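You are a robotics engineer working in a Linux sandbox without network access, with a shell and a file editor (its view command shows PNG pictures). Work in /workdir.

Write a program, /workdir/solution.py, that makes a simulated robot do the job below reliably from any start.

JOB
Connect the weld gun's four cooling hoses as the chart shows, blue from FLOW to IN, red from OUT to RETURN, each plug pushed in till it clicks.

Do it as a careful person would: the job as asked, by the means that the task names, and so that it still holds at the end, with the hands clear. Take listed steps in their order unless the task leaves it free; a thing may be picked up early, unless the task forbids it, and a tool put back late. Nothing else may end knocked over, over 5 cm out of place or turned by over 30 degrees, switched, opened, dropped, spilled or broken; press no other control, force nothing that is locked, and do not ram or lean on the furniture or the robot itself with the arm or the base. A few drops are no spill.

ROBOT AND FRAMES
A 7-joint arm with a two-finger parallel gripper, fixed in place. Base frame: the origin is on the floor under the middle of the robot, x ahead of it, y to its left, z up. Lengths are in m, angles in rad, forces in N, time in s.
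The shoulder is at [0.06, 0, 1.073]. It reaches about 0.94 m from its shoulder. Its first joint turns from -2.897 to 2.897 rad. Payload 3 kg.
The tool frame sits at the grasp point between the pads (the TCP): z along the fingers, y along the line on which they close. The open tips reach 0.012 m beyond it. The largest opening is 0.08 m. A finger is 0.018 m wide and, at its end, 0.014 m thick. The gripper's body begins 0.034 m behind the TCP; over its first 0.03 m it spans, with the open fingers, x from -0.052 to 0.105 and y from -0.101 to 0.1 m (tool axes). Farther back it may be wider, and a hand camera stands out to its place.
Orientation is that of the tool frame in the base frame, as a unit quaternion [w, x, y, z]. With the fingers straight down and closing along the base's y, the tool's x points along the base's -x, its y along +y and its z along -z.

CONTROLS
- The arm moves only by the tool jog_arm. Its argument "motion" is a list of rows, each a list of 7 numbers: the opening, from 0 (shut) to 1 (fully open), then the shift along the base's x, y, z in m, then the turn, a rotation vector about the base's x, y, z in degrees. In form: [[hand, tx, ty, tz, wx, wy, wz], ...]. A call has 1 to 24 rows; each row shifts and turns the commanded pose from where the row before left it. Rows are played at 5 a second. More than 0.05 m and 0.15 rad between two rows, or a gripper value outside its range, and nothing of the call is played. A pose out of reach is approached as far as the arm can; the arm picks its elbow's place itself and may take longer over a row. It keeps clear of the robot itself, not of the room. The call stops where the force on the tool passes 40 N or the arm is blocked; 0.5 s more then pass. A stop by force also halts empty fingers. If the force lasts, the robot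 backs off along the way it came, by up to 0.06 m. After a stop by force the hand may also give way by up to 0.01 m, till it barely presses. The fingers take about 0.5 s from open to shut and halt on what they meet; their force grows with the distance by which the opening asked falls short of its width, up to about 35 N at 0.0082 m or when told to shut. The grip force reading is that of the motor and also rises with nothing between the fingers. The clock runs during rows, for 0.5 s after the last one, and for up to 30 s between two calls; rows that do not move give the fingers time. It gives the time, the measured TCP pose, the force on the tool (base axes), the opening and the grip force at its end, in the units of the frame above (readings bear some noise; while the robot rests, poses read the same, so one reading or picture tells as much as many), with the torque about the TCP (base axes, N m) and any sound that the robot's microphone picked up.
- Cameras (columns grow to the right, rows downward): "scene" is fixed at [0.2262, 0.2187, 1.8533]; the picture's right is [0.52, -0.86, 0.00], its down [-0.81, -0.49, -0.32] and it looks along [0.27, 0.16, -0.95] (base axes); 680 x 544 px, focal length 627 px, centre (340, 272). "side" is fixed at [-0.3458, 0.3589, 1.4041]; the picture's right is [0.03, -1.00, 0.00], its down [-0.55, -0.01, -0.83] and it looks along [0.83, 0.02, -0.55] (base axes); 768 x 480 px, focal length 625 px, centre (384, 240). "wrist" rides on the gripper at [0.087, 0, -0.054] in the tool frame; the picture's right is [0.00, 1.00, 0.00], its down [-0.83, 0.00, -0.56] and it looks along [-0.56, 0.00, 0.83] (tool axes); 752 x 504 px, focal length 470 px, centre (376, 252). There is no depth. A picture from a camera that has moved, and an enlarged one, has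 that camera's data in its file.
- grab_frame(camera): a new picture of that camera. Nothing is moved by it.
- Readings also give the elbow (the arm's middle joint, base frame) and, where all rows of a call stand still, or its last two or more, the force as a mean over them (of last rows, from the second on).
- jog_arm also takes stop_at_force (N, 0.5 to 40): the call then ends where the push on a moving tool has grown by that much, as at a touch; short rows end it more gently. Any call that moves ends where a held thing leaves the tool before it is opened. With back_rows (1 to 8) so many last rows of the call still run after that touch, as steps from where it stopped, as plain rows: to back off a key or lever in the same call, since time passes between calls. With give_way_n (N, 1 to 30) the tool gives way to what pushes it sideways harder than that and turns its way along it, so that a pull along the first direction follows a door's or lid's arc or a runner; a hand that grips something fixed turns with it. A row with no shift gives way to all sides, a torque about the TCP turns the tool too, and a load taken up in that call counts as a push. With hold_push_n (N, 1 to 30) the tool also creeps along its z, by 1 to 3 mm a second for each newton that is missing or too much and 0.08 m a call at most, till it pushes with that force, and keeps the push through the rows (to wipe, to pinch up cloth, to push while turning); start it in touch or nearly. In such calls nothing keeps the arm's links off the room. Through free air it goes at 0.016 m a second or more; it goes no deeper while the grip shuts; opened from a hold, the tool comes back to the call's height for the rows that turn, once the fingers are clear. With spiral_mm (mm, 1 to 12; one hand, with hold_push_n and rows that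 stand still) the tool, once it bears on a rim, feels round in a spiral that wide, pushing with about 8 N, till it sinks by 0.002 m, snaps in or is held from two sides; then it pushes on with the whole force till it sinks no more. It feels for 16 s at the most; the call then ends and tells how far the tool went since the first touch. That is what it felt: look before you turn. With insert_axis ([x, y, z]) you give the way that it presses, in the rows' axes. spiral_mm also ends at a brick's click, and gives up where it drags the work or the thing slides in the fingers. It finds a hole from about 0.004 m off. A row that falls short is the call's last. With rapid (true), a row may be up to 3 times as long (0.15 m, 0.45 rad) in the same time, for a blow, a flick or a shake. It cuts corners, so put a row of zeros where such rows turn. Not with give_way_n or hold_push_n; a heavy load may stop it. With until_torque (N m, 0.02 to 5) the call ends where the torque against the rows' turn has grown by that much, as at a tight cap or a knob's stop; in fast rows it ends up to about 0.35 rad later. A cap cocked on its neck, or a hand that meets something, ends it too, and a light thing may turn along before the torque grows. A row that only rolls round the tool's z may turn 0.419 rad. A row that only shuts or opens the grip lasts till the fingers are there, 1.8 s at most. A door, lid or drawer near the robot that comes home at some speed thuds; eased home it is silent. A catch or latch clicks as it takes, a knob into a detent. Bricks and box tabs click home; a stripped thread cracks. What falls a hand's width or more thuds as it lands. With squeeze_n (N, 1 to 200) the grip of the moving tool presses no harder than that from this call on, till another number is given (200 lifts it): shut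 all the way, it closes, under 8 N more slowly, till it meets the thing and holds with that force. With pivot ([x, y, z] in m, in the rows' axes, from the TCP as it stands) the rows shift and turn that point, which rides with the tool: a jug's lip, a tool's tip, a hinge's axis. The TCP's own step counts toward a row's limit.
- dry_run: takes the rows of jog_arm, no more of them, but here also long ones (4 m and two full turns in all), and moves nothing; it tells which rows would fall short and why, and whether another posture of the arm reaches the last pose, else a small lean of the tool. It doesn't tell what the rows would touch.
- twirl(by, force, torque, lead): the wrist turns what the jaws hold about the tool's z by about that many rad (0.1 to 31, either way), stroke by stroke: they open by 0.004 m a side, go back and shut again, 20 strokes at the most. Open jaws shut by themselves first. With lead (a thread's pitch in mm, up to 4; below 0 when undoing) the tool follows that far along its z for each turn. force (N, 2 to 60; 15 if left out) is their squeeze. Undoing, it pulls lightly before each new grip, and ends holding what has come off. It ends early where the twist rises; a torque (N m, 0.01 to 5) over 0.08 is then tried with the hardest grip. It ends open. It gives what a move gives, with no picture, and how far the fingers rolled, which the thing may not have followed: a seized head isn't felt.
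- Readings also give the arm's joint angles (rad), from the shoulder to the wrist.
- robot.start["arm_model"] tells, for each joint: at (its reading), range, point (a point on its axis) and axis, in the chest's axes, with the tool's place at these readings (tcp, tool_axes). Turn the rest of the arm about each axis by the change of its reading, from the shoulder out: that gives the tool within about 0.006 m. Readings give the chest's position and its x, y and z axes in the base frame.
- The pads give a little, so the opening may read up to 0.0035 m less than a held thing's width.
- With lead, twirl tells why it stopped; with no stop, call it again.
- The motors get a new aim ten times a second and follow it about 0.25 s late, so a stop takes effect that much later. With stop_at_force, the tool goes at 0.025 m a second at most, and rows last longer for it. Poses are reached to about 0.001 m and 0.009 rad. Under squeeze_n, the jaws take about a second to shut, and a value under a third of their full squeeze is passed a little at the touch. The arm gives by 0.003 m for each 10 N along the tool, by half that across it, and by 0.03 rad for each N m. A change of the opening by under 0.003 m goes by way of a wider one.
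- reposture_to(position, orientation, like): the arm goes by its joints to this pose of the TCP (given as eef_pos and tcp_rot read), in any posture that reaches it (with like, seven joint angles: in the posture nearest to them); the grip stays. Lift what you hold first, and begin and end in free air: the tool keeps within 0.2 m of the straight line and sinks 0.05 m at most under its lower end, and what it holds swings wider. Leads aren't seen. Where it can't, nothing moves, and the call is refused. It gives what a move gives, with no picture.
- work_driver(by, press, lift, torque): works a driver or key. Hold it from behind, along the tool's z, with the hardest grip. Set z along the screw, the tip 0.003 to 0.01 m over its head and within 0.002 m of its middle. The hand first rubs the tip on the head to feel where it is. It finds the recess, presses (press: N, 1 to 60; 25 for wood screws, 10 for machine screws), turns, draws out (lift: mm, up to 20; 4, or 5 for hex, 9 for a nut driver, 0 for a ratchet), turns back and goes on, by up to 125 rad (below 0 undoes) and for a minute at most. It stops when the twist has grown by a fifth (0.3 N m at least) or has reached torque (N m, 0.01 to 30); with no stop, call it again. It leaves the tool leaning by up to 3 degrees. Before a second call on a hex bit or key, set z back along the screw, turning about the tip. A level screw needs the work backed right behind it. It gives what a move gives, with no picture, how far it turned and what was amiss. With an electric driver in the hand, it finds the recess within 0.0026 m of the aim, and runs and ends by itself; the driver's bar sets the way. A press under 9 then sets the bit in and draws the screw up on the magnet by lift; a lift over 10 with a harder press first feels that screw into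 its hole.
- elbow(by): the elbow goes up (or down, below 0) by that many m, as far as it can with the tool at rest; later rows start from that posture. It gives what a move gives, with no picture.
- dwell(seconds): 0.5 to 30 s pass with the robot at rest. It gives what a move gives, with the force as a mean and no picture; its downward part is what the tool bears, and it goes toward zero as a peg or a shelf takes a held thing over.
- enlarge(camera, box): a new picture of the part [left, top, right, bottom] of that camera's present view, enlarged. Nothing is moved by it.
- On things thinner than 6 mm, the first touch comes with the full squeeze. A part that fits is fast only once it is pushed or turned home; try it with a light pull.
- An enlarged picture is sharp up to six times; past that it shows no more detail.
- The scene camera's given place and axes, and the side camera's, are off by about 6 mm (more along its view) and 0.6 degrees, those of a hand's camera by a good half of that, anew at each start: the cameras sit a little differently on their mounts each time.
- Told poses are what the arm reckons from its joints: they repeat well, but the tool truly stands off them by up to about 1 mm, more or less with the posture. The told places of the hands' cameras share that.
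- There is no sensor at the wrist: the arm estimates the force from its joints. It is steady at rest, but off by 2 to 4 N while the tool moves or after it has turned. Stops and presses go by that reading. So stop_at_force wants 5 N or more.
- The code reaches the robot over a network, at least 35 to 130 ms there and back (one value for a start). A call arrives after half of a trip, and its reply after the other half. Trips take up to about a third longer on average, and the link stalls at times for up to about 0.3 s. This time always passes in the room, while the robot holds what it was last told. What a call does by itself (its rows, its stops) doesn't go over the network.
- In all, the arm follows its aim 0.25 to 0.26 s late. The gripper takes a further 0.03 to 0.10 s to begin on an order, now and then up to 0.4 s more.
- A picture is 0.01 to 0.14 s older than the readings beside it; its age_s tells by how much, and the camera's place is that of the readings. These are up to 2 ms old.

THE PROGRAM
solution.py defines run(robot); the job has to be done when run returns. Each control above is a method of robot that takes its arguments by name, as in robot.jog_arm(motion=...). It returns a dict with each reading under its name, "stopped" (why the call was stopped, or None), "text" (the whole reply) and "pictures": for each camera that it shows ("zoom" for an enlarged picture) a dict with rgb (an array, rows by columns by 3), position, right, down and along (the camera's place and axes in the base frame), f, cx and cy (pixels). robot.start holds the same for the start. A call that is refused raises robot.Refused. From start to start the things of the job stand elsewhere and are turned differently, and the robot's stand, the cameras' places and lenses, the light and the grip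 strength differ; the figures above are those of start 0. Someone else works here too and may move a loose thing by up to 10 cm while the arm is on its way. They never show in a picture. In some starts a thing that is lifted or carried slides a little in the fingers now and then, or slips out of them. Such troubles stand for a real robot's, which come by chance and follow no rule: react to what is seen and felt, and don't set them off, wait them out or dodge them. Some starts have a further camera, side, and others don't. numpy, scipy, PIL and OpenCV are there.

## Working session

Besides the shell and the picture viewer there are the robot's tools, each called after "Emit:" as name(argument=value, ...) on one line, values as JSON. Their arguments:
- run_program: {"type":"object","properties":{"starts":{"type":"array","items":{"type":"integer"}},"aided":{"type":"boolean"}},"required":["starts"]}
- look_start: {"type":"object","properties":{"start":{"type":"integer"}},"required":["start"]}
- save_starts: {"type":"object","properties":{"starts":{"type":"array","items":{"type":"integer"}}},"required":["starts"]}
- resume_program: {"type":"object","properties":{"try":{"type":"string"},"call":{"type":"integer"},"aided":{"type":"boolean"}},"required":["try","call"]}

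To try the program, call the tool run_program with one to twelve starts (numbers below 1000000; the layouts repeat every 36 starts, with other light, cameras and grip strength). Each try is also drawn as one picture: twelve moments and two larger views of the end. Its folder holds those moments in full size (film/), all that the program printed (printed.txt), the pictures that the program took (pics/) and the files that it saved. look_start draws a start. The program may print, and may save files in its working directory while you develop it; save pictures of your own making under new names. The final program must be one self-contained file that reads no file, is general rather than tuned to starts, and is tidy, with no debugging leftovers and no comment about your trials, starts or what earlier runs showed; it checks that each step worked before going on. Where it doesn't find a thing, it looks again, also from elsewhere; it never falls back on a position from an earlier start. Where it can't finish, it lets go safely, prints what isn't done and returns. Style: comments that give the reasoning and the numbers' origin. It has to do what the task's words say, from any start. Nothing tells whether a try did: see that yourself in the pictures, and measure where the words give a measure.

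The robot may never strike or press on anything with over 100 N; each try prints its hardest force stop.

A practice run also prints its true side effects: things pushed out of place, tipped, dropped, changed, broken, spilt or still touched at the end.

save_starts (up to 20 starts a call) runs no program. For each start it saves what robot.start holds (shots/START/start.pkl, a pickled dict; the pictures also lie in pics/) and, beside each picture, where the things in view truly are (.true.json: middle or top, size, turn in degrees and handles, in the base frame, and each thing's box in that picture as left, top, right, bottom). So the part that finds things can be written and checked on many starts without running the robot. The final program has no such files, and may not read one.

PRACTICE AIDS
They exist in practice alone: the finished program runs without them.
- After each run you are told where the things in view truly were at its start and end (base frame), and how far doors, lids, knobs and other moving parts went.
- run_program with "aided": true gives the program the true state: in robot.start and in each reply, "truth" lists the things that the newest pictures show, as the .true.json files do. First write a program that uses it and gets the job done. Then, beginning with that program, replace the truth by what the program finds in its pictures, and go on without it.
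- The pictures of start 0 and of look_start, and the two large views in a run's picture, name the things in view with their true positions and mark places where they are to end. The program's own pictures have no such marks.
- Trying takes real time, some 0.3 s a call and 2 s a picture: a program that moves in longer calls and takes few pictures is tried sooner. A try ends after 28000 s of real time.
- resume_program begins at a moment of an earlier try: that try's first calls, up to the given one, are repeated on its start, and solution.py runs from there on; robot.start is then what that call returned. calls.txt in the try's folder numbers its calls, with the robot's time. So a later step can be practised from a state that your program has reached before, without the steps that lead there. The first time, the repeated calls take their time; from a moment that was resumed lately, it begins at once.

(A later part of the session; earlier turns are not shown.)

```bash
cd /workdir && cat src/45_hoses.py src/48_chain.py src/50_arm.py src/60_bench.py
```

```text
def trace_hose(views, plug, bench_z):
    """Points along the hose, from the back of this plug to the back of its other one.

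    A beam search in space: each step may bend a little, and gains by how much of the
    hose's colour the views show there. So it passes crossings and hidden stretches.
    """
    steps = 42
    # A hose is about 5 px wide in these views; a plug's wider patch counts for less.
    ridges = [np.maximum(1.5 * cv2.GaussianBlur(m, (0, 0), 1.3) - cv2.GaussianBlur(m, (0, 0), 5.0), 0)
              for m in (v.maps[plug.colour] for v in views)]
    bends = np.array([(0.0, 0.0)] + [size * level(a)[:2] for size in (0.15, 0.36) for a in range(0, 360, 45)])
    paths, ways, scores = plug.along(-PLUG_BACK)[None, None], -plug.way[None], np.zeros(1)
    for _ in range(steps):
        across = unit(np.cross(ways, UP + 1e-3))
        ahead = unit(ways[:, None] + bends @ np.stack([across, np.cross(ways, across)], 1))
        tips = paths[:, -1:] + ahead * HOSE_LENGTH / steps
        shown = sum(v.sample(r, tips) for v, r in zip(views, ridges))
        framed = sum(v.sample("seen", tips) for v in views)
        # Where one view alone leaves the height open, a hose is taken to sag to the bench.
        height = tips[..., 2] - bench_z
        unlikely = norm(bends) ** 2 + np.maximum(height, -200 * height)
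        total = (scores[:, None] + (shown / (framed + 0.25)) ** 2 - unlikely).ravel()
        order = np.argsort(-total)[:2000]
        # Keeping only the best path into each 2 mm cell keeps the beam wide.
        cells = np.round(tips.reshape(-1, 3)[order] / 0.002) @ [1, 1e4, 1e8]
        keep = order[np.sort(np.unique(cells, return_index=True)[1])[:300]]
        paths = np.concatenate([paths[keep // len(bends)], tips.reshape(-1, 1, 3)[keep]], 1)
        ways, scores = ahead.reshape(-1, 3)[keep], total[keep]
    return paths[0]


def pair_up(plugs):
    """Gives each plug its mate, the plug at its hose's other end. Pairs whose traces agree
    both ways come first; a trace may have strayed where its hose was hidden."""
    pairs = []
    for one, other in itertools.combinations(plugs, 2):
        misses = [norm(a.hose[-6:] - b.along(-PLUG_BACK)).min() for a, b in ((one, other), (other, one))]
        if one.colour == other.colour and min(misses) < 0.025:
            pairs.append((np.minimum(misses, 0.05).sum(), one, other))
    for _, one, other in sorted(pairs, key=lambda pair: pair[0]):
        if one.mate is None and other.mate is None:
            one.mate, other.mate = other, one
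            good, poor = sorted((one, other), key=lambda p: norm(p.hose[-1] - p.mate.along(-PLUG_BACK)))
            poor.hose = good.hose[::-1]


def plug_at_end(views, plug, bench_z):
    """The plug at the end of this one's traced hose, or None. Standing steeply, it hides
    its own collar and so scores 0.3 at most, too little to be found by itself."""
    found = []
    for k in (-4, -3, -2, -1):
        way = unit(plug.hose[k] - plug.hose[k - 3])
        end = fit_plug(views, Plug(plug.colour, plug.hose[k] + PLUG_BACK * way, way), bench_z)
        end.score = float(judge(views, end.colour, end.place, end.way)[0])
        end.hose = plug.hose[::-1]
        found.append(end)
    print("   at end", [round(p.score, 2) for p in found])  #DEV
    return max((p for p in found if p.score > 0.2), key=lambda p: p.score, default=None)


def sharpest(line, near):
    """Where a line of RGB pixels changes most, within 4 px of `near`. An edge in the colour
    maps lies too far to its darker side; this one doesn't."""
    change = norm(ndimage.gaussian_filter1d(line, 1.2, axis=0, order=1))
    spots = np.clip(near + np.arange(-4, 5), 0, len(line) - 1)
    return float(np.average(spots, weights=change[spots] ** 4 + 1e-9))


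def proud_by(view, plug):
    """How far a seated plug stands out of its socket, or None where the view doesn't tell.

    Home, the sleeve begins COLLAR over the socket's top, and the socket's band, of the
    same colour, BAND under it. Their distance apart needs no exact camera.
    """
    toward, cell = level(bearing(view.place - plug.place)), 0.0004
    heights, edges = np.arange(-0.006, 0.0121, cell), []
    for radius, usual, way in ((PLUG_RADIUS, COLLAR, 1), (SOCKET_RADIUS, -BAND, -1)):
        line = plug.place + radius * toward + np.outer(usual + way * heights, UP)
        strip = line + np.multiply.outer([-0.002, 0, 0.002], np.cross(UP, toward))[:, None]
        coloured = view.sample(plug.colour, strip).mean(0) > 0.5
        first = int(coloured.argmax())
        if first < 4 or not coloured[first:first + 12].all() or view.sample("brass", strip)[:, :first].max() < 0.5:
            return None
        pixels = np.stack([view.sample(view.rgb[..., c].astype(np.float32), strip).mean(0) for c in range(3)], -1)
        edges.append(heights[0] + cell * sharpest(pixels, first))
    return sum(edges)


def held_plug(view, colour, tcp, axes):
    """How a plug sits between the pads, from a close-up: a Hold, or None if none shows.

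    The pads keep its axis in the tool's x-z plane. The seam between sleeve and collar
    is a circle: its row gives the place, its bow the slant, and the collar's width
    gives the distance.
    """
    sleeve = view.maps[colour]
    column, half = int(view.pixels(tcp)[0]), view.f * PLUG_RADIUS / norm(tcp - view.place)
    span = int(0.6 * half)
    below, above = (ndimage.uniform_filter1d(m[:, column - span:column + span].mean(1), span)
                    for m in (sleeve, view.maps["brass"]))
    seam = np.minimum(above[:-span], below[span:] - below[:-span]) + 0.2 * below[span:]
    row = int(seam.argmax()) + span // 2
    if seam.max() < 0.5 or not span < row < len(sleeve) - span:
        return None
    column = int(ndimage.center_of_mass(sleeve[row:row + span, column - 2 * span:column + 2 * span])[1]
                 + column - 2 * span)
    columns = column + (np.linspace(-0.75, 0.75, 31) * half).astype(int)
    change = ndimage.gaussian_filter(sleeve - view.maps["brass"], 2.0, order=(1, 0))
    rows = row - span + change[row - span:row + span, columns].argmax(0)
    rows = [sharpest(view.rgb[:, c - 2:c + 3].mean(1), r) for c, r in zip(columns, rows)]
    rim = int(np.median(rows[:3] + rows[-3:]))
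    collar = slice(max(rim - span, 0), max(rim - span // 3, 1))
    # Nothing counts as less yellow than the bench, or a hose behind would make the best edge.
    rise = ndimage.gaussian_filter1d(np.clip(view.yellow[collar].mean(0), 0.13, 0.5), 1.5, order=1)
    _, left, right = max((rise[column + off - reach] - rise[column + reach], column + off - reach, column + reach)
                         for reach in range(int(0.8 * half), int(1.15 * half)) for off in range(-16, 17))
    left, right = (sharpest(view.rgb[collar].mean(0), edge) for edge in (left, right))
    on_seam = view.rays(np.c_[columns, rows])
    on_flanks = view.rays([(left, rim - span // 2), (right, rim - span // 2)])

    def errors(x):
        way, offset = axes @ Hold(x[3]).way, view.place - tcp - axes @ x[:3]
        flanks = np.abs(unit(np.cross(on_flanks, way)) @ offset) - PLUG_RADIUS
        # Where the seam's rays meet the plug's side, and how far along its axis that is.
        ray, eye = on_seam - np.outer(on_seam @ way, way), offset - way * (offset @ way)
        a, b = norm(ray) ** 2, ray @ eye
        length = (-b - np.sqrt(np.maximum(b ** 2 - a * (eye @ eye - PLUG_RADIUS ** 2), 0))) / a
        return np.r_[offset @ way + length * (on_seam @ way) + COLLAR, 3 * flanks] / 0.0001

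    usual = Hold(SLANTS[0])
    fit = least_squares(errors, np.r_[usual.place, usual.slant], x_scale=[0.001] * 3 + [3], loss="soft_l1")
    if np.median(np.abs(fit.fun)) > 1.5 or abs(fit.x[1]) > 0.004:
        return None
    hold = Hold(fit.x[3], place=fit.x[:3] * [1, 0, 1])
    hold.raw = fit.x, np.median(np.abs(fit.fun)), columns, rows, left, right, rim  #DEV
    return hold


# ----------------------------------------------------------------------- arm
class Chain:
    """The arm's model, for many postures (rows of joint angles) at once."""

    def __init__(self, start):
        model, chest = start["arm_model"], np.array(start["chest axes"], float)
        self.at, self.axes = np.array(model["at"]), unit(model["axis"]) @ chest
        *self.points, self.tcp = np.array([*model["point"], model["tcp"]]) @ chest + start["chest position"]
        self.tool = (np.array(model["tool_axes"]) @ chest).T
        self.low, self.high = np.array(model["range"]).T
        self.high[3] -= 0.1               # with the elbow folded right in, the arm meets itself

    def frames(self, postures):
        """The tool's places and axes, the joints' axes and a point on each, in the base frame."""
        turned, shift = np.tile(np.eye(3), (len(postures), 1, 1)), np.zeros(3)
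        axes, points = [], []
        for axis, point, change in zip(self.axes, self.points, (postures - self.at).T):
            axes.append(turned @ axis)
            points.append(turned @ point + shift)
            turned = turned @ Rotation.from_rotvec(np.outer(change, axis)).as_matrix()
            shift = points[-1] - turned @ point
        return turned @ self.tcp + shift, turned @ self.tool, np.stack(axes, 1), np.stack(points, 1)

    def errors(self, postures, pose):
        """The shift and turn still to go to the pose, each joint's effect on them, and its place."""
        places, tools, axes, points = self.frames(postures)
        error = np.c_[pose[0] - places, rotvec(pose[1] @ tools.transpose(0, 2, 1))]
        return error, np.dstack([np.cross(axes, places[:, None] - points), axes]), points

    def toward(self, postures, pose, rounds):
        """Takes the postures to the pose with the least turning of joints, as rows do.

        Also tells the room that each then has: how far its tightest joint is from its end.
        At 0.2 m to the rad, the same goes for the wrist's housing (radius 0.06) over the bench,
        and for the elbow before the back of the robot's stand, behind which nothing was seen.
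        """
        for _ in range(rounds):
            error, effects, _ = self.errors(postures, pose)
            damped = effects.transpose(0, 2, 1) @ effects + 1e-4 * np.eye(6)
            step = (effects @ np.linalg.solve(damped, error[..., None]))[..., 0]
            postures = postures + step / np.maximum(2 * norm(step), 1)[:, None]
        error, _, points = self.errors(postures, pose)
        room = np.c_[postures - self.low, self.high - postures,
                     (points[:, 4, 2] - FOOT_LEVEL - 0.06) / 0.2, (points[:, 2, 0] + 0.15) / 0.2]
        return postures, np.where(norm(error) < 0.004, room.min(1), -np.inf)

    def room(self, postures, path):
        """The least room along the path, setting out in each of the postures."""
        least = np.full(len(postures), np.inf)
        for pose in path:
            postures, room = self.toward(postures, pose, 2)
            least = np.minimum(least, room)
        return least

    def ways_to_begin(self, path):
        """Postures at the path's first pose, and the room along it from each, even if the
        arm strays by 0.12 rad in the one way that it can with the tool at rest."""
        seeds = np.random.default_rng(0).uniform(self.low, self.high, (600, 7))
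        postures, room = self.toward(seeds, path[0], 20)
        postures = postures[room > 0]
        if not len(postures):
            return postures, np.empty(0)
        postures = postures[np.unique(np.round(postures / 0.25), axis=0, return_index=True)[1]]
        stray = 0.12 * np.linalg.svd(self.errors(postures, path[0])[1])[0][..., -1]
        room = self.room(np.vstack([postures - stray, postures, postures + stray]), path)
        return postures, room.reshape(3, -1).min(0)


def in_steps(poses, step, swing=8.0):
    """The way through these poses, in steps of so many m and degrees at most."""
    path = [poses[0]]
    for (place, axes), (next_place, next_axes) in zip(poses, poses[1:]):
        shift, twist = next_place - place, rotvec(next_axes @ axes.T)
        count = int(max(norm(shift) / step, np.degrees(norm(twist)) / swing)) + 1
        path += [(place + shift * share, Rotation.from_rotvec(twist * share).as_matrix() @ axes)
                 for share in np.arange(1, count + 1) / count]
    return path


def tightness(room):
    """What it costs that a joint has only so much room; feeling into a bore uses up to 0.2 rad."""
    return 2 * ramp(-room, -0.25, 0.0) ** 2 + ramp(-room, 0.0, 0.3)


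# A way for the hand to go, with its cost and what else its maker needs to know of it.
Way = collections.namedtuple("Way", "cost poses detail")


class Arm:
    """The robot's controls, in terms of poses: (place of the TCP, tool axes as columns)."""

    def __init__(self, robot):
        self.robot, self.reading, self.chain = robot, robot.start, Chain(robot.start)
        self.opening = min(robot.start["width"], FULL_OPENING)
        self.calibrate(np.zeros(7))

    def calibrate(self, offsets):
        """Sets the joints' offsets, and from them the tool's true pose at the latest reading."""
        self.offsets, self.posture = offsets, np.array([self.reading["joint angles"]])
        self.lines = np.vstack(self.chain.frames(self.posture)[2:])
        told = Rotation.from_quat(np.roll(self.reading["tcp_rot"], -1)).as_matrix()
        self.place, self.axes = corrected(np.array(self.reading["eef_pos"]), told, self.lines, offsets)

    def call(self, control, **arguments):
        try:
            reply = getattr(self.robot, control)(**arguments)
        except self.robot.Refused as refusal:
            raise Trouble("%s was refused: %s" % (control, refusal)) from refusal
        self.reading = {**self.reading, **reply}
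        self.calibrate(self.offsets)
        dev_reply(control, reply, arguments)  #DEV
        return reply

    def path(self, poses, step, swing=8.0):
        return in_steps([(self.place, self.axes), *poses], step, swing)

    def rows(self, path):
        return [[self.opening / FULL_OPENING, *(b[0] - a[0]).tolist(),
                 *np.degrees(rotvec(b[1] @ a[1].T)).tolist()] for a, b in zip(path, path[1:])]

    def still(self, count):
        return [[self.opening / FULL_OPENING] + [0.0] * 6] * count

    def is_at(self, pose, within):
        return (norm(self.place - pose[0]) < within
                and norm(rotvec(pose[1] @ self.axes.T)) < min(15 * within, 0.1))

    def nearest(self, poses):
        """Which of these poses the tool is nearest to; a radian counts as 0.1 m."""
        return int(np.argmin([norm(place - self.place) + 0.1 * norm(rotvec(axes @ self.axes.T))
                              for place, axes in poses]))

    def move(self, *poses, step=0.04, **guard):
        """Goes through the poses, by that many m a row, and comes to rest at the last.

        A row out of reach ends its call, so each call is reckoned from where the tool stands.
        """
        ahead, shortfalls = [*poses, poses[-1]], 0
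        while ahead:
            path = self.path(ahead, step)
            reply = self.call("jog_arm", motion=self.rows(path)[:MOST_ROWS], **guard)
            if reply["stopped"]:
                raise Trouble("a move was cut short: " + reply["stopped"])
            short = re.search(r"out of reach.*?row (\d+)", reply["text"])
            ahead = path[MOST_ROWS + 1:]
            if short:
                if self.is_at(poses[-1], 0.012):
                    return
                shortfalls += 1
                if shortfalls > 4:
                    raise OutOfReach("the arm couldn't follow its way")
                ahead = path[int(short[1]) + 2:] or path[-1:]             # cut the corner

    def settle(self, pose):
        """Makes sure that the tool stands at this pose."""
        for allowed in (0.0006, 0.0008, 0.002, 0.003):
            if self.is_at(pose, allowed):
                return
            self.move(pose, step=0.005)
        raise OutOfReach("the arm fell short of its pose")

    def feel_to(self, pose):
        """Goes slowly toward the pose and ends at a touch; tells how far short it ended."""
        step = max(0.003, norm(pose[0] - self.place) / (MOST_ROWS - 1))
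        self.call("jog_arm", motion=self.rows(self.path([pose], step)), stop_at_force=TOUCH)
        return norm(self.place - pose[0])

    def edge_to(self, place):
        """Goes to a place by feel, and lets the hand turn where a joint's end makes it."""
        for _ in range(12):
            if self.feel_to((place, self.axes)) < 0.01 or self.reading["stopped"]:
                return

    def reaches(self, poses):
        try:
            reply = self.call("dry_run", motion=self.rows(self.path(poses, 4.0, 360.0)))
        except Trouble:                   # a way too long to be tried is too long to be taken
            print("dry refused")  #DEV
            return False
        return "would fall short" not in reply["text"]

    def choose(self, ways):
        """The best of these ways that the arm can follow as it stands, or None."""
        rooms = [self.chain.room(self.posture, self.path(way.poses, 0.04))[0] for way in ways]
        order = np.argsort([way.cost + tightness(room) for way, room in zip(ways, rooms)])
        print("      choose", [(int(k), round(float(ways[k].cost), 1), round(float(rooms[k]), 2)) for k in order[:3]])  #DEV
        return next((ways[k] for k in order if self.reaches(ways[k].poses)), None)

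    def reposture(self, pose, like):
        """Goes by the joints to the pose, in about that posture; tells whether there was a way."""
        try:
            self.call("reposture_to", position=pose[0].tolist(), like=[float(q) for q in like],
                      orientation=np.roll(Rotation.from_matrix(pose[1]).as_quat(), 1).tolist())
        except Trouble:
            print("   reposture refused", np.round(like, 1))  #DEV
            return False
        return True

    def set_out(self, ways, least_room=0.0):
        """Chooses a way and the posture to begin it in, and goes there; returns the way or None.

        Rows leave the elbow to itself, so the posture at the outset decides whether a joint
        will run into its end. A way's postures are worked out only when its turn comes.
        """
        queue = sorted((way.cost, k, []) for k, way in enumerate(ways))
        while queue:
            cost, k, posture = heapq.heappop(queue)
            poses = ways[k].poses
            if not posture:
                postures, rooms = self.chain.ways_to_begin(in_steps(poses, 0.04))
                costs = cost + tightness(rooms) + 0.2 * norm(postures - self.posture)
                left = rooms > least_room
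                print("      room %d cost %.1f room %.2f" % (k, cost, rooms.max(initial=-9)))  #DEV
                while left.any():
                    best = np.where(left, costs, np.inf).argmin()
                    heapq.heappush(queue, (costs[best], k, postures[best].tolist()))
                    left &= norm(postures - postures[best]) > 1.0
            elif self.reposture(poses[0], posture) and self.reaches(poses[1:]):
                print("      set out", k, np.round(posture, 1), "off %.2f" % norm(posture - self.posture[0]), "room %.2f" % self.chain.room(self.posture, self.path(poses, 0.04))[0])  #DEV
                return ways[k]
        return None

    def grip(self, opening):
        self.opening = opening
        return self.call("jog_arm", motion=self.still(2))["width"]

    def picture(self, camera="wrist"):
        return {**self.call("grab_frame", camera=camera)["pictures"][camera], "joint lines": self.lines}

    def close_up(self, box):
        return {**self.call("enlarge", camera="wrist", box=box)["pictures"]["zoom"], "joint lines": self.lines}

    def square_up(self, toward, z):
        """Takes a plain posture, elbow up and fingers down, at that height or more and toward
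        a point. Where there is no way to one place, there mostly is to another near it."""
        facing = bearing(toward - SHOULDER)
        axes = np.array([-level(facing), level(facing + 90), -UP]).T
        for reach, rise in ((0.45, 0.0), (0.45, 0.1), (0.38, 0.05), (0.52, 0.1), (0.45, 0.2)):
            pose = at_height(SHOULDER + reach * level(facing), z + rise), axes
            if self.reposture(pose, [np.radians(facing), -0.2, 0.0, 2.3, 0.0, 0.9, 0.0]):
                return
        with contextlib.suppress(OutOfReach):
            self.move(pose)


# --------------------------------------------------------------------- bench
# The units, measured in close-ups, as boxes (left, right, front, back, height) about the
# middle of each unit's sockets.
UNIT_BOXES = {
    ("FLOW 1", "RETURN 2"): [(-0.058, 0.058, -0.058, 0.044, 0.037),       # blocks
                             (-0.094, -0.058, -0.048, 0.034, 0.026),      # supply pipes
                             (-0.068, 0.068, -0.068, 0.056, 0.005)],      # plate
    ("transformer IN", "transformer OUT"): [(-0.079, 0.030, -0.053, 0.053, 0.060),     # case
                                            (-0.102, -0.079, -0.040, 0.030, 0.035),    # lugs
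                                            (-0.090, 0.040, -0.064, 0.060, 0.005)],    # plate
    ("gun IN", "gun OUT"): [(-0.047, 0.047, -0.026, 0.018, 0.043),        # block
                            (0.047, 0.176, -0.013, 0.013, 0.040),         # tube
                            (0.154, 0.172, -0.011, 0.007, 0.082),         # electrode
                            (-0.057, 0.158, -0.040, 0.036, 0.005)]}       # plate


def hand_boxes(opening):
    """The hand as boxes (low corner, high corner) in the tool frame, fingertips first."""
    y = opening / 2
    return np.array([((-0.009, y, -0.010), (0.009, y + 0.014, 0.012)),
                     ((-0.009, -y - 0.014, -0.010), (0.009, -y, 0.012)),
                     ((-0.011, y, -0.037), (0.011, y + 0.026, -0.010)),          # fingers' roots
                     ((-0.011, -y - 0.026, -0.037), (0.011, -y, -0.010)),
                     ((-0.020, -0.102, -0.060), (0.020, 0.102, -0.036)),         # body
                     ((-0.030, -0.102, -0.105), (0.030, 0.102, -0.060)),
                     ((-0.052, -0.015, -0.090), (-0.020, 0.015, -0.051)),        # box at its back
                     ((0.020, -0.013, -0.090), (0.109, 0.013, -0.066)),          # camera and stalk
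                     ((0.076, -0.013, -0.066), (0.100, 0.013, -0.054)),
                     ((-0.065, -0.065, -0.260), (0.065, 0.065, -0.105))])        # wrist


def box_bottoms(pose, boxes):
    upward = pose[1][2]
    return pose[0][2] + np.minimum(boxes[:, 0] * upward, boxes[:, 1] * upward).sum(1)


def gap(pose, boxes, balls):
    """Least distance from the hand's boxes to balls (x, y, z, radius); below 0 they overlap."""
    local = (balls[:, :3] - pose[0]) @ pose[1]
    near = norm(local) < 0.28
    beyond = np.maximum(boxes[:, :1] - local[near], local[near] - boxes[:, 1:])
    distance = norm(np.maximum(beyond, 0)) + np.minimum(beyond.max(-1), 0)
    return np.min(distance - balls[near, 3], initial=1.0)


def as_balls(points, radius):
    points = np.reshape(points, (-1, 3))
    return np.c_[points, np.full(len(points), radius)]


class Bench:
    """The sockets, the bench's height and directions, and what stands fixed on it."""

    def __init__(self, sockets):
        self.sockets = sockets
        self.z = float(np.mean([p[2] - SOCKET_HEIGHT[n.split()[0]] for n, p in sockets.items()]))
        self.front = bearing(sockets["FLOW 2"] + sockets["RETURN 2"] - sockets["FLOW 1"] - sockets["RETURN 1"]) - 90
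        self.right, self.ahead = level(self.front + 90), -level(self.front)
        self.middle = at_height((sockets["FLOW 1"] + sockets["RETURN 2"]) / 2, self.z)
        axes, points = np.array([self.right, self.ahead, UP]), []
        for (one, other), boxes in UNIT_BOXES.items():
            for left, right, front, back, height in boxes:
                spans = (np.linspace(a, b, int((b - a) / 0.015) + 2) for a, b in ((left, right), (front, back)))
                grid = np.array(list(itertools.product(*spans, np.arange(height, 0, -0.022))))
                points.append(at_height((sockets[one] + sockets[other]) / 2, self.z) + grid @ axes)
        # The chart stands 0.07 or more behind the manifold and leans back by about 1 in 2.
        points.append([self.point(u, 0.07 + 0.5 * h, h)
                       for u in np.arange(-0.28, 0.29, 0.02) for h in np.arange(0.03, 0.28, 0.02)])
        self.fixed = np.vstack([as_balls(np.vstack(points), 0.0),
                                as_balls([p - UP * d for p in sockets.values() for d in (0.008, 0.018)], 0.0135)])

    def point(self, rightward, ahead, height=0.0):
        return self.middle + rightward * self.right + ahead * self.ahead + height * UP

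    def above(self, pose):
        """Where to set out for a pose: high enough that a move by the joints, which may sag by
        0.05, clears the hoses, and in easy reach."""
        out = at_height(pose[0] - SHOULDER, 0.0)
        return at_height(SHOULDER + unit(out) * min(norm(out), 0.65), self.z + TRAVEL + 0.05), pose[1]

    def by_front(self, degrees):
        """The bearing, counted so that a swing between two such passes the bench's front."""
        return self.front + wrap(degrees - self.front)

    def heading(self, start, end):
        return self.by_front(bearing(self.sockets[end] - self.sockets[start]))

    def waiting_side(self, first, second):
        """The bearing toward which a hose with one end seated is best left: its second socket's.
        Only the hose in the transformer's IN waits on the outer side, for others come between."""
        return self.front - 30 if first == "transformer IN" else self.heading(first, second)

    def crowding(self, poses, plugs, least=0.003):
        """A cost for taking these poses among those plugs; infinite where the hand would hit.

        Units, chart and seated plugs must be missed. Hoses and loose plugs give way, so
        brushing them only costs: more with the fingers, which might pinch them, and most
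        just over a seated plug, where a hose is too stiff to be pushed aside.
        """
        boxes = hand_boxes(OPEN)
        bodies = np.linspace(-0.026, 0.006, 5)
        hard = np.vstack([self.fixed, as_balls([p.along(bodies) for p in plugs if p.socket], PLUG_RADIUS)])
        soft = np.vstack([as_balls([p.along(bodies) for p in plugs if not p.socket], PLUG_RADIUS),
                          *(as_balls(p.hose, HOSE_RADIUS) for p in plugs)])
        roots = as_balls([p.along(np.linspace(-0.056, -0.034, 5)) for p in plugs if p.socket], HOSE_RADIUS)
        room = min(min(gap(p, boxes, hard), box_bottoms(p, boxes[2:]).min() - self.z) for p in poses)
        if room < least:
            return np.inf
        return (ramp(-room, -0.015, -0.003)
                + 4.0 * ramp(-min(gap(p, boxes, roots) for p in poses), -0.005, 0.007)
                + 3.0 * ramp(-min(gap(p, boxes[:2], soft) for p in poses), -0.003, 0.003)
                + 1.5 * ramp(-min(gap(p, boxes[2:], soft) for p in poses), -0.008, 0.02))
```

```bash
cd /workdir && cat src/65_eyes.py src/68_plan.py; cat dev/hooks.py
```

```text
# ------------------------------------------------------------------- looking
class Eyes:
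    """Takes the hand camera round, and tells what its pictures show."""

    def __init__(self, arm):
        self.arm = arm
        self.cast, self.calibration = (0.0, 0.0), np.zeros(13)
        self.views = []                   # of the latest look round

    def view(self, picture):
        return View(picture, self.cast, self.calibration)

    def look(self, target, offset, facing):
        """A picture of the target from that offset, with its lower edge on that bearing."""
        eye = target + offset
        out = at_height(eye - SHOULDER, 0.0)
        eye = eye + unit(out) * (np.clip(norm(out), 0.24, 0.56) - norm(out))      # in easy reach
        along = unit(target - eye)
        right = unit(np.cross(along, np.cross(level(facing + 90), along)))
        axes = np.array([right, np.cross(along, right), along]).T @ LENS_AXES.T
        self.arm.opening = FULL_OPENING
        with contextlib.suppress(OutOfReach):         # a picture from near there does as well
            self.arm.move(*[(eye - axes @ LENS, axes)] * 4, step=0.048)   # repeated, to stand still
        return self.arm.picture()

    def look_from(self, target, toward, rise, distance):
        """A view of the target from that bearing, that many degrees up and that far off."""
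        return self.view(self.look(target, distance * turn(level(toward - 90), rise) @ level(toward), toward + 180))

    def first_looks(self):
        """Pictures to look for the hoses in: the fixed cameras', then the hand's all round."""
        for camera in ("scene", "side"):
            if camera in self.arm.robot.start["pictures"]:
                yield self.arm.picture(camera)
        for facing in (0, 45, -45, 90, -90):
            target = at_height(SHOULDER + 0.55 * level(facing), FOOT_LEVEL)
            self.arm.square_up(target, FOOT_LEVEL + TRAVEL)
            yield self.look(target, 0.5 * UP - 0.2 * level(facing), facing)

    def survey(self):
        """Finds and measures the sockets, which stand behind the hoses; returns the Bench."""
        z, sightings = FOOT_LEVEL + SOCKET_HEIGHT["gun"], []
        for first in self.first_looks():
            strip = hose_strip(View(first, colour_cast(first["rgb"])))
            if strip is None:
                continue
            middle, facing = strip
            ahead, right = level(facing), level(facing - 90)
            self.arm.square_up(middle, FOOT_LEVEL + TRAVEL)
            for spots in (((-0.17, 0.12), (0, 0.12), (0.17, 0.12)), ((0.3, 0.2), (0, 0.2), (-0.3, 0.2))):
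                pictures = [self.look(middle + u * right + v * ahead, 0.4 * UP - 0.2 * ahead, facing)
                            for u, v in spots]
                self.cast = colour_cast(pictures[1]["rgb"])
                sightings += [(view, socket_marks(view, z)) for view in map(self.view, pictures)]
                marks = [(view.on_level(pixel, z), colour) for view, found in sightings for pixel, colour in found]
                rough = name_sockets(marks)
                if rough is not None:
                    return self.measure_sockets(Bench(rough), sightings, z)
        raise Trouble("the sockets weren't found")

    def measure_sockets(self, rough, sightings, z):
        """Adds close views from both sides, also with the elbow down, as it is when seating."""
        for side in (1, -1):
            self.arm.square_up(rough.middle, rough.z + TRAVEL)
            for rightward, swing, rise, distance in ((-0.1, 55, 58, 0.3), (0.1, 55, 58, 0.3), (0, 70, 40, 0.36),
                                                     (0, 0, 48, 0.3), (0, -40, 50, 0.3)):
                view = self.look_from(at_height(rough.point(side * rightward, 0), z),
                                      rough.front + side * swing, rise, distance)
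                sightings.append((view, socket_marks(view, z)))
                if swing == 70:           # from here the elbow goes down on the far side
                    self.arm.call("elbow", by=-0.14)
                    view = self.view(self.arm.picture())
                    sightings.append((view, socket_marks(view, z)))
        sockets, self.calibration, support = adjust(sightings, rough.sockets)
        self.arm.calibrate(self.calibration[6:])
        dev_survey(self, Bench(sockets), support)  #DEV
        if support < 3:
            raise Trouble("a socket showed in too few views to be measured")
        return Bench(sockets)

    def look_round(self, bench, rightward):
        """Adds three views of that part of the bench, from the corners of a triangle."""
        arm, focus = self.arm, bench.point(rightward, -0.08, 0.06)
        arm.square_up(focus, bench.z + TRAVEL)
        for offset in ((-0.16, -0.27, 0.42), (0.0, -0.10, 0.48), (0.16, -0.27, 0.42)):
            view = self.view(self.look(focus, bench.point(*offset) - bench.middle, bench.front + 180))
            for low, high in hand_boxes(FULL_OPENING)[:4]:
                view.hide(arm.place + np.array(list(itertools.product(*zip(low, high)))) @ arm.axes.T)
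            self.views.append(view)

    def plugs(self, bench, seated):
        """The seated plugs and all others in the latest views, with their hoses and mates."""
        plugs = seated + [p for c in ("red", "blue") for p in find_plugs(self.views, c, bench.z, seated)]
        for plug in plugs:
            plug.hose = trace_hose(self.views, plug, bench.z)
        pair_up(plugs)
        for _, *pair in CHART:
            ends = [p for p in seated if p.socket in pair]
            if len(ends) == 1 and ends[0].mate is None:
                plugs += filter(None, [plug_at_end(self.views, ends[0], bench.z)])
                pair_up(plugs)
        dev_plugs(self, bench, plugs)  #DEV
        return plugs

    def is_gone(self, plug):
        """Whether the latest views have this plug's sleeve in frame, and most lack its colour."""
        sleeve = plug.along(np.linspace(-0.027, -0.012, 6))
        shares = [v.sample(plug.colour, sleeve).mean() for v in self.views if v.sample("seen", sleeve).min() > 0.99]
        return len(shares) > 1 and np.median(shares) < 0.2

    def proud(self, bench, seated):
        """Those of the seated plugs that stand out of their sockets, seen from low down.
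        A plug that is home but leans with its hose reads within about 1 mm."""
        views = [self.look_from(bench.point(0, 0, 0.07), bench.front + swing, 42, 0.4) for swing in (-40, 0, 40)]
        self.arm.square_up(bench.middle, bench.z + TRAVEL)
        gaps = [[gap for gap in (proud_by(v, plug) for v in views) if gap is not None] for plug in seated]
        print("   PROUD", [(p.socket, (np.array(g) * 1000).round(1).tolist()) for p, g in zip(seated, gaps)])  #DEV
        return [plug for plug, found in zip(seated, gaps) if len(found) > 1 and np.median(found) > 0.0013]

    def second_look(self, bench, plug):
        """Measures the plug anew from just above it; tells whether it is still there."""
        view = self.view(self.arm.picture())
        earlier = [v for v in self.views if plug_score(v, plug.colour, plug.place, plug.way) > 0.5]
        found = fit_plug([view] + earlier, plug, bench.z)
        print("   refit", ((found.place - plug.place) * 1000).round(1), round(angle(plug.way, found.way), 1), plug_score(view, found.colour, found.place, found.way))  #DEV
        if plug_score(view, found.colour, found.place, found.way) < 0.25 or norm(found.place - plug.place) > 0.007:
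            return False
        plug.place, plug.way = found.place, found.way
        return True

    def hold(self, colour):
        """How the plug sits in the hand, from an enlarged picture of the pads' tips, or None."""
        arm, camera = self.arm, self.views[-1]
        usual = Hold(SLANTS[0])
        seam = (usual.place - COLLAR * usual.way - LENS) @ LENS_AXES - self.calibration[:3]
        box = camera.centre + camera.f * (seam[:2] + np.outer([-1, 1], [0.030, 0.020])) / seam[2]
        box = np.clip(box, 0, camera.yellow.shape[::-1]).astype(int).ravel().tolist()
        picture = arm.close_up(box)
        # An upright plug is in the hand's shade: brighten it, so that its colours tell.
        rgb = np.asarray(picture["rgb"], np.float32)
        rows, columns = (slice(size * 2 // 5, size * 3 // 5) for size in rgb.shape[:2])
        view = self.view({**picture, "rgb": rgb * (130 / max(rgb[rows, columns].mean(), 10))})
        hold = held_plug(view, colour, arm.place, arm.axes)
        dev_hold(self, hold)  #DEV
        return hold if ON_PLUG[0] < arm.reading["width"] < ON_PLUG[1] else None


# ------------------------------------------------------------------ planning
def stance(place, heading, dip, side):
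    """A held plug's place and attitude (see Hold.pose) as one vector, so they can be blended."""
    return np.r_[place, heading, dip, side]


def between(stances):
    """The stances after the first, with halfway ones, so that no turn is over 180 degrees."""
    return [a + (b - a) * share for a, b in zip(stances, stances[1:]) for share in (0.5, 1.0)]


def stretch(pose):
    """The least distance from shoulder to wrist at this pose. By the arm model the wrist is
    0.207 behind the TCP and 0.088 off the tool's axis, and 0.719 at most from the shoulder."""
    x, y, z = (pose[0] - SHOULDER) @ pose[1]
    return np.hypot(np.hypot(x, y) - 0.088, z - 0.207)


def order_of_work(bench):
    """The steps, as (colour, socket, the socket for its hose's other end).

    The hand is wide and comes from the front, so the RETURN row at the back is done first,
    and of each hose first the end that won't be in the way of the other. The transformer's
    IN stands right behind its OUT. With OUT seated, the hand has room at IN only 70 degrees
    or more off the front; where the arm doesn't reach so far round, both back sockets come first.
    """
    from_side = Hold(SLANTS[0], DEEPEST).pose(stance(bench.sockets["transformer IN"], 0, 90, bench.front - 70))
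    if stretch(from_side) < 0.695:
        order = ["transformer OUT", "RETURN 1", "gun OUT", "RETURN 2", "FLOW 1", "transformer IN"]
    else:
        order = ["gun OUT", "RETURN 2", "transformer IN", "RETURN 1", "FLOW 1", "transformer OUT"]
    steps = {socket: (colour, socket, partner) for colour, *pair in CHART for socket, partner in (pair, pair[::-1])}
    return [steps[socket] for socket in order + ["FLOW 2", "gun IN"]]


def retreat(pose, side, share=1.0):
    """The open hand's way off a seated plug: out to its own side, from under the hoses."""
    return pose[0] + share * (0.09 * level(side) + 0.05 * UP), pose[1]


class Pick:
    """A way to take a plug: at that slant in the hand, and spun about its axis by that much."""

    def __init__(self, bench, plug, slant, spin):
        self.plug, self.spin, self.cost = plug, spin, 0.0
        place, heading, dip = plug.place, bearing(plug.way), 90 - angle(plug.way, -UP)
        if abs(dip) < 10 and abs(plug.along(-0.018)[2] - bench.z - PLUG_RADIUS) < 0.003:
            place, dip = at_height(place, bench.z + PLUG_RADIUS), 0.0             # it lies flat
        elif dip > 80 and len(plug.hose):
            heading, dip = bearing(place - plug.hose[len(plug.hose) // 2]), 90.0  # it stands
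        # The last joint's range is centred on the camera 45 degrees off the robot's bearing.
        centre = bench.by_front(bearing(SHOULDER - place)) + 45
        side = centre + wrap(heading + spin - centre)
        self.begin = stance(place, side - spin, dip, side)
        # Take the plug as deep between the pads as the bench lets the fingertips go.
        deep = Hold(slant, DEEPEST)
        pose = deep.pose(self.begin)
        sunk = max(bench.z - box_bottoms(pose, hand_boxes(OPEN)[:2]).min(), 0)
        shallow = DEEPEST + sunk / max(pose[1][2] @ deep.toward_hand, 0.01)
        self.hold = Hold(slant, shallow)
        self.place, self.axes = self.hold.pose(self.begin)
        self.possible = shallow < SHALLOWEST and angle(self.axes[:, 2], -UP) < 65
        closing = self.axes[:, 1]         # coming in across it, no finger sweeps the plug
        self.way_out = unit(UP - closing * closing[2] + 0.5 * self.axes @ self.hold.toward_hand)
        self.way_in = [bench.above(self.pose(HOVER)), self.pose(HOVER), self.pose()]
        self.lifted = self.begin + stance(LIFT * UP, 0, 0, 0)

    def pose(self, off=0.0):
        return self.place + self.way_out * off, self.axes


class Planner:
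    """Chooses grips and ways among the plugs and hoses as they were last seen."""

    def __init__(self, bench, plugs):
        self.bench, self.plugs = bench, plugs

    def others(self, plug):
        """What is in the way of work on this plug's hose: the other hoses, and its seated end."""
        own = [p for p in (plug, plug.mate) if p is not None]
        return ([p for p in self.plugs if p not in own]
                + [Plug(p.colour, p.place, p.way, p.socket) for p in own if p.socket])

    def picks(self, plug, others, slants=SLANTS, spins=range(-120, 121, 15)):
        """The ways to take this plug that leave the hand room, each with its cost."""
        found = [Pick(self.bench, plug, slant, spin) for slant in slants for spin in spins]
        found = [pick for pick in found if pick.possible]
        for pick in found:
            poses = [pick.pose(off) for off in (0, 0.02, 0.05, HOVER)]
            # A hand that presses on the plug's own hose tips the plug away from the pads.
            own = min(gap(pose, hand_boxes(OPEN), as_balls(plug.hose, HOSE_RADIUS)) for pose in poses)
            pick.cost = (self.bench.crowding(poses, others) + 1.5 * ramp(-own, -0.003, 0.012)
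                         + abs(slants[0] - pick.hold.slant) / 10 + (pick.spin / 90) ** 2)
        return [pick for pick in found if pick.cost < np.inf]

    def lay_bearings(self, first, second, others):
        """(cost, bearing) for leaving a hose's free end while its other one is in `first`:
        best in the open in front of the units, even if it strays."""
        bench = self.bench
        toward = bench.waiting_side(first, second)

        def cost(aim):
            total = abs(aim - toward) / 90
            for way in aim + np.array([-15, 0, 15]):
                place = at_height(bench.sockets[first] + FREE_REACH * level(way), bench.z + 0.013)
                total += min(bench.crowding([Hold(SLANTS[0]).pose(stance(place, way, 45, way))], others), 5) / 3
            return total

        return [(cost(aim), aim) for aim in bench.front + np.sign(toward - bench.front) * np.arange(20, 61, 10)]

    def turns_about(self, first, last):
        """Whether a hanging hose passes the units' side as its plug's heading goes first to last."""
        return (first - self.bench.front) * (last - self.bench.front) < 0

    def carry(self, pick, socket, heading, dip, side):
        """Stances from the pick to just over the socket, where the plug is to come in on
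        that heading and dip. The spin (side less heading) never passes 180 degrees on the way,
        for there the hand would sweep its own hose along."""
        bench, goal, mate = self.bench, self.bench.sockets[socket], pick.plug.mate
        place, (first, _, first_side) = pick.lifted[:3], pick.lifted[3:]
        last = side - wrap(side - heading)

        def high(point, height, *attitude):
            return stance(at_height(point, bench.z + height), *attitude)

        if mate is not None and mate.socket:
            # Go round the seated end by the front, and come in from the hand's side.
            near = goal + 0.06 * level(side)
            halfway = np.mean([bench.by_front(bearing(p - mate.place)) for p in (place, near)])
            way = [high(place, SWING, first, 50, first_side),
                   high(mate.place + 0.18 * level(halfway), SWING, (first + last) / 2, dip, (first_side + side) / 2),
                   high(near, SWING, last, dip + 5, side)]
        else:
            way = [high(place - 0.08 * level(first), CRANE, first, 40, first_side)]
            if self.turns_about(first, last):
                # Turn well in front of the units, the hose hanging steeply so that it misses them.
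                spot = bench.point(((place + goal) / 2 - bench.middle) @ bench.right, -0.25)
                way += [high(spot, CRANE + 0.08, first, 15, first),
                        high(spot, CRANE + 0.08, last, 25, (last + side) / 2)]
            # Set the hanging end down at its place first, then go on to the socket.
            near = goal - (FREE_REACH - HANG_REACH) * level(last) + 0.02 * level(side)
            way += [high(near, CRANE, last, dip, side), high(near, 0.16, last, (dip + 85) / 2, side)]
        return [pick.lifted, *way, stance(goal + POISE * UP, last, 90, side)]

    def routes(self, pick, hold, socket, headings, lead=()):
        """Ten good but unlike Ways into the socket after the poses in `lead`, each with the
        hand's side. `headings` are the (cost, heading) on which the hose may come in."""
        bench, goal, others = self.bench, self.bench.sockets[socket], self.others(pick.plug)
        options = {}
        for side, (extra, heading), dip in itertools.product(bench.front + np.arange(-100, 101, 5),
                                                             headings, (55, 75)):
            home, spin = hold.pose(stance(goal, 0, 90, side)), abs(wrap(side - heading))
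            if spin > 135 or stretch(home) > 0.716:       # the hand in its hose's way, or too far
                continue
            stances = self.carry(pick, socket, heading, dip, side)
            poses = [*map(hold.pose, between(stances)), (home[0] - 0.003 * UP, home[1])]
            cost = (bench.crowding([*poses[-3:-1], home, retreat(home, side, 0.5)], others)
                    + extra + 0.5 * (spin / 90) ** 4 + 0.5 * (wrap(side - bearing(SHOULDER - goal)) / 90) ** 2
                    + 2 * ramp(stretch(home), 0.69, 0.716)
                    # A steeper plug takes the wrist off the shoulder, so the elbow needn't go back.
                    + (dip - 55) / 50 + ramp(-stretch(hold.pose(stances[-3])), -0.42, -0.35))
            if cost < np.inf:
                options[side, heading, dip] = [cost, Way(cost, [*lead, *poses], side)]
        found = []
        for _ in range(min(len(options), 10)):
            best = min(options, key=lambda key: options[key][0])
            found.append(options.pop(best)[1])
            for key, option in options.items():
                option[0] += 0.2 * np.sum(np.abs(np.subtract(key, best)) < 8)
        return found

    def ways_to_seated(self, plug):
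        """Ways to bring the open hand round a plug in its socket, each with the hand's side."""
        others, ways = [p for p in self.plugs if p is not plug], []
        for slant, side in itertools.product((42, 48), self.bench.front + np.arange(-100, 101, 5)):
            home = Hold(slant, DEEPEST).pose(stance(plug.place, 0, 90, side))
            poses = [retreat(home, side, share) for share in (1.0, 0.6, 0.3, 0.0)]
            cost = self.bench.crowding(poses, others) + (wrap(side - bearing(SHOULDER - plug.place)) / 90) ** 2
            ways.append(Way(cost, [self.bench.above(poses[0]), *poses], side))
        return [way for way in ways if way.cost < np.inf]

    def open_spot(self, plug, others):
        """(cost, Plug): a loose plug as it would lie with most room round it, near where it is.
        The free strip of bench runs from 0.12 to 0.29 in front of the manifold's middle."""
        bench, found = self.bench, []
        outward = 1 if (plug.place - plug.hose[-1]) @ bench.right > 0 else -1
        for pull, ahead in itertools.product((0.0, 0.06, 0.12), np.arange(-0.14, -0.25, -0.025)):
            rightward = np.clip((plug.place - bench.middle) @ bench.right + outward * pull, -0.42, 0.42)
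            spot = Plug(plug.colour, bench.point(rightward, ahead, PLUG_RADIUS), outward * bench.right)
            place, axes = Pick(bench, spot, SLANTS[0], 0).pose()
            room = bench.crowding([(place + stray * bench.ahead, axes) for stray in (-0.012, 0, 0.012)], others)
            distance = norm(spot.place - plug.place)
            found.append((min(room, 6) + 3 * distance + 2 * (distance < 0.025), spot))
        return min(found, key=lambda option: option[0])

    def draws(self, plug, partner):
        """Ways to draw this plug's hose into the open, as (pick, poses).

        The upright hand takes the hose itself, if need be askew; it fits where the slanting
        one doesn't. A loose plug goes to an open spot, a half-seated hose round its socket.
        """
        bench, others, count, found = self.bench, self.others(plug), len(plug.hose), []
        if plug.socket:
            extra, aim = min(self.lay_bearings(plug.socket, partner, others))
        else:
            extra, spot = self.open_spot(plug, others)
        for k in range(count // 2, count - 2, 2) if plug.socket else range(1, count // 2 + 1, 2):
            point, along, share = plug.hose[k], unit(plug.hose[k + 1] - plug.hose[k - 1]), k / count
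            if point[2] < bench.z + 0.01:
                point, along = at_height(point, bench.z + 0.004), level(bearing(along))
            if plug.socket:
                # About the arch that a half-seated hose takes by itself, so it springs little.
                end = at_height(plug.place + 0.25 * share * level(aim), bench.z + 0.035 + 0.3 * (1 - share))
                swing, slack = wrap(aim - bearing(along)), 1 - share
            else:
                end = spot.along(-norm(plug.place - point)) + 0.004 * UP
                swing, slack = wrap(bearing(spot.way) - bearing(plug.place - point)), share
            for skew, flip in itertools.product((0, -20, 20, -40, 40), (0, 180)):
                way = turn(UP, skew + flip) @ along
                slants = np.clip(90 - angle(way, -UP) + np.array([0, 20, -20, 40]), -20, 40)
                for pick in self.picks(Plug(plug.colour, point + GRIP_BACK * way, way), others, slants, (0,)):
                    pick.cost += angle(pick.axes[:, 2], -UP) / 20
                    pick.cost += extra + 3 * slack + abs(skew) / 40       # a near end follows best
                    heading, dip, side = pick.begin[3:] + np.array([1, 0, 1]) * (swing - skew / 2)
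                    way = turn(UP, heading - pick.begin[3]) @ pick.plug.way
                    poses = self.hop(pick, stance(end + GRIP_BACK * way, heading, dip, side))
                    if plug.socket:       # never so far from the seated plug as to tug at it
                        root = plug.hose[0]
                        leash = max(norm(point - root), 0.75 * share * HOSE_LENGTH)
                        poses = [(root + unit(p - root) * min(norm(p - root), leash), axes) for p, axes in poses]
                    found.append((pick, poses))
        return found

    def hop(self, pick, end):
        """Poses from a pick up, across and down to that stance, high enough to clear the units."""
        z = max(pick.begin[2], end[2], self.bench.z + 0.04) + 0.08
        across = [np.r_[at_height(s, z), s[3:]] for s in (pick.begin, (pick.begin + end) / 2, end)]
        return [pick.hold.pose(s) for s in (*across, end + stance(0.02 * UP, 0, 0, 0), end)]




import pickle
np.set_printoptions(suppress=True, linewidth=200)
_N = [0]
_J = []
def dev_reply(control, r, a):
    _N[0] += 1
    _J.append((control, a, {k: r.get(k) for k in ('joint angles', 'eef_pos', 'tcp_rot', 'stopped', 'text', 'time', 'force', 'moment', 'elbow', 'width')}))
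    extra = {k: v for k, v in r.items() if k in ('heard',) or 'reach' in k}
    if control == 'dry_run':
        if 'would fall short' in r['text']: print('      dry', _N[0], r['text'][:110].replace('\n', ' '))
    elif (r.get('stopped') and 'sank' not in r['stopped']) or (extra and extra != {'heard': 'snap'}):
        print('      call', _N[0], r.get('time'), control, (r.get('stopped') or '')[:90], extra, r.get('force'), r.get('eef_pos'))
    elif control == 'jog_arm' and norm(r['force']) > 11 and not r.get('stopped'):
        print('      call', _N[0], 'force', r['force'])
def uvh(b, p): return (np.array([b.right, b.ahead, UP]) @ (p - b.middle) * 1000).round().astype(int)
def dev_survey(eyes, b, support):
    print(' survey', b.middle.round(4), round(b.front, 1), (eyes.calibration * 1000).round(1), support, np.round(eyes.cast, 2))
    pickle.dump((b.sockets, eyes.calibration, eyes.cast), open('survey.pkl', 'wb'))
_K = [0]
def dev_plugs(eyes, b, plugs):
    _K[0] += 1
    print('  look', _K[0], 'call', _N[0])
    for i, p in enumerate(plugs):
        if p.socket and p.mate and p.mate.socket: continue
        print('    ', i, p.colour, p.socket or '%s head %.0f dip %.0f sc %.2f' % (uvh(b, p.place), wrap(bearing(p.way) - b.front - 90), 90 - angle(p.way, -UP), p.score), *(('mate', plugs.index(p.mate)) if p.mate else ('end', uvh(b, p.hose[-1]))))
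    if eyes.arm is not None:
        pickle.dump(([p.socket for p in plugs if p.socket], [v.told_place for v in eyes.views], [(p.colour, p.place, p.way, p.socket, p.hose) for p in plugs]), open('look%02d.pkl' % _K[0], 'wb'))
def dev_hold(eyes, h):
    print('   hold', _N[0], h and 'slant %.1f back %.1f shallow %.1f y %.1f res %.2f' % (h.slant, h.place @ h.way * 1000, -h.place @ h.toward_hand * 1000, h.raw[0][1] * 1000, h.raw[1]), eyes.arm.reading['width'], np.round(eyes.arm.reading['joint angles'], 1))
_run = run
def run(robot):
    import io
    buf = io.StringIO()
    try:
        with contextlib.redirect_stdout(buf): _run(robot)
    finally:
        pickle.dump(({k: v for k, v in robot.start.items() if k != 'pictures'}, _J), open('calls.pkl', 'wb'))
        open('log.txt', 'w').write(buf.getvalue())
        print('\n'.join([l[:110] for l in buf.getvalue().split('\n') if l[:1] not in ' ='][-8:]))
```

```bash
cd /workdir && ls runs | tail -70 | tr '\n' ' '; echo; ls runs/050_start4; cat dev/sum.sh; grep -h PROUD runs/04[1-9]*/log.txt runs/050*/log.txt | wc -l; grep PROUD runs/046_start3601/log.txt
```

```text
030_start27 030_start30 031_start21 032_start22 033_start22 034_start21 034_start22 034_start31 034_start32 034_start33 034_start34 034_start35 034_start36 035_start40 035_start45 035_start55 035_start68 035_start71 035_start72 036_start40 037_start12 037_start4 038_start12 039_start12 039_start35 039_start9 040_start22 040_start32 041_start40 041_start45 041_start55 041_start68 041_start71 041_start72 042_start3601 042_start3638 042_start3675 042_start3713 042_start3750 042_start3787 042_start3824 042_start3862 042_start3899 042_start3938 042_start3976 042_start4021 043_start3601 044_start3601 045_start1 045_start28 045_start29 045_start3601 045_start3899 046_start29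 046_start3601 046_start3976 047_start29 047_start3601 047_start3976 047_start9 048_start9 049_start9 050_start0 050_start19 050_start28 050_start32 050_start35 050_start3899 050_start3976 050_start4 
calls.pkl
calls.txt
film
film.png
log.txt
look01.pkl
look02.pkl
look03.pkl
look04.pkl
look05.pkl
look06.pkl
look07.pkl
look08.pkl
look09.pkl
look10.pkl
pics
printed.txt
solution.py
survey.pkl
#!/bin/bash
cd /workdir
for d in runs/$1_*; do echo -n "${d#runs/} y:"; grep -o ' y [-0-9.]*' $d/log.txt | awk '{s+=$2;n++} END{printf "%.2f ", s/n}'; grep SEAT $d/log.txt | sed 's/.*\] \[\([-0-9.]*\), \([-0-9.]*\), \([-0-9.]*\)\] \[.*/\1 \2 \3/' | awk '{printf "%.1f/%.0f ", sqrt($1*$1+$2*$2)*1000,-$3*1000}'; echo " oor $(grep -c 'out of reach' $d/log.txt) dry $(grep -c ' dry ' $d/log.txt) looks $(grep -c '  look' $d/log.txt)"; done
39
   PROUD [('FLOW 1', [1.0, 1.2, 1.7]), ('transformer IN', [-0.7, 0.4]), ('transformer OUT', [-0.8, 0.0, 0.4]), ('RETURN 1', [0.3, 0.8, 0.4]), ('FLOW 2', [0.5, -0.5, -1.0]), ('gun IN', [-0.2, -0.6, -0.9]), ('gun OUT', [1.4, 0.5, -0.3]), ('RETURN 2', [0.7, 0.6, -0.7])]
```

```bash
cd /workdir && cat > dev/pr.py <<'E'
import glob,re,collections,numpy as np,sys
S=collections.defaultdict(list)
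for f in sorted(glob.glob('runs/0*/log.txt')):
    n=int(f.split('/')[1][:3])
    if n<int(sys.argv[1]): continue
    for l in open(f):
        if 'PROUD' in l:
            for s,g in eval(l.split('PROUD')[1]):
                S[s].append((np.median(g) if len(g)>1 else np.nan,len(g),f.split('/')[1],g))
for s,v in S.items():
    m=np.array([x[0] for x in v]);print(s,len(v),'n<2:',np.isnan(m).sum(),'mean %.2f sd %.2f'%(np.nanmean(m),np.nanstd(m)),[(round(x[0],1),x[2]) for x in sorted([x for x in v if not np.isnan(x[0])],key=lambda x:-x[0])[:4]])
E
python3 dev/pr.py 34; grep -l '^press' runs/*/log.txt
```

```text
transformer OUT 49 n<2: 0 mean -0.29 sd 0.37 [(np.float64(0.5), '047_start29'), (np.float64(0.4), '042_start3976'), (np.float64(0.3), '045_start29'), (np.float64(0.3), '047_start3601')]
RETURN 1 49 n<2: 0 mean 0.25 sd 0.33 [(np.float64(1.4), '042_start3675'), (np.float64(0.9), '034_start34'), (np.float64(0.7), '050_start19'), (np.float64(0.6), '035_start72')]
gun OUT 49 n<2: 0 mean 0.43 sd 0.35 [(np.float64(1.1), '034_start34'), (np.float64(1.1), '047_start3601'), (np.float64(1.1), '047_start3976'), (np.float64(0.9), '045_start3899')]
RETURN 2 49 n<2: 0 mean 0.14 sd 0.37 [(np.float64(0.9), '034_start22'), (np.float64(0.9), '050_start19'), (np.float64(0.8), '041_start71'), (np.float64(0.8), '050_start3976')]
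FLOW 1 49 n<2: 0 mean -0.58 sd 0.45 [(np.float64(1.2), '046_start3601'), (np.float64(0.7), '046_start29'), (np.float64(0.5), '042_start3675'), (np.float64(0.1), '034_start35')]
transformer IN 49 n<2: 0 mean -0.06 sd 0.25 [(np.float64(0.6), '034_start31'), (np.float64(0.4), '042_start3787'), (np.float64(0.4), '047_start29'), (np.float64(0.3), '034_start32')]
FLOW 2 49 n<2: 0 mean -0.62 sd 0.29 [(np.float64(0.3), '050_start3976'), (np.float64(0.1), '042_start3675'), (np.float64(-0.1), '042_start3601'), (np.float64(-0.2), '041_start40')]
gun IN 49 n<2: 0 mean -0.60 sd 0.33 [(np.float64(0.8), '045_start3601'), (np.float64(0.1), '042_start3713'), (np.float64(0.1), '050_start3976'), (np.float64(0.0), '050_start3899')]
runs/024_start17/log.txt
runs/024_start19/log.txt
runs/030_start21/log.txt
runs/030_start22/log.txt
runs/030_start24/log.txt
runs/042_start3675/log.txt
```

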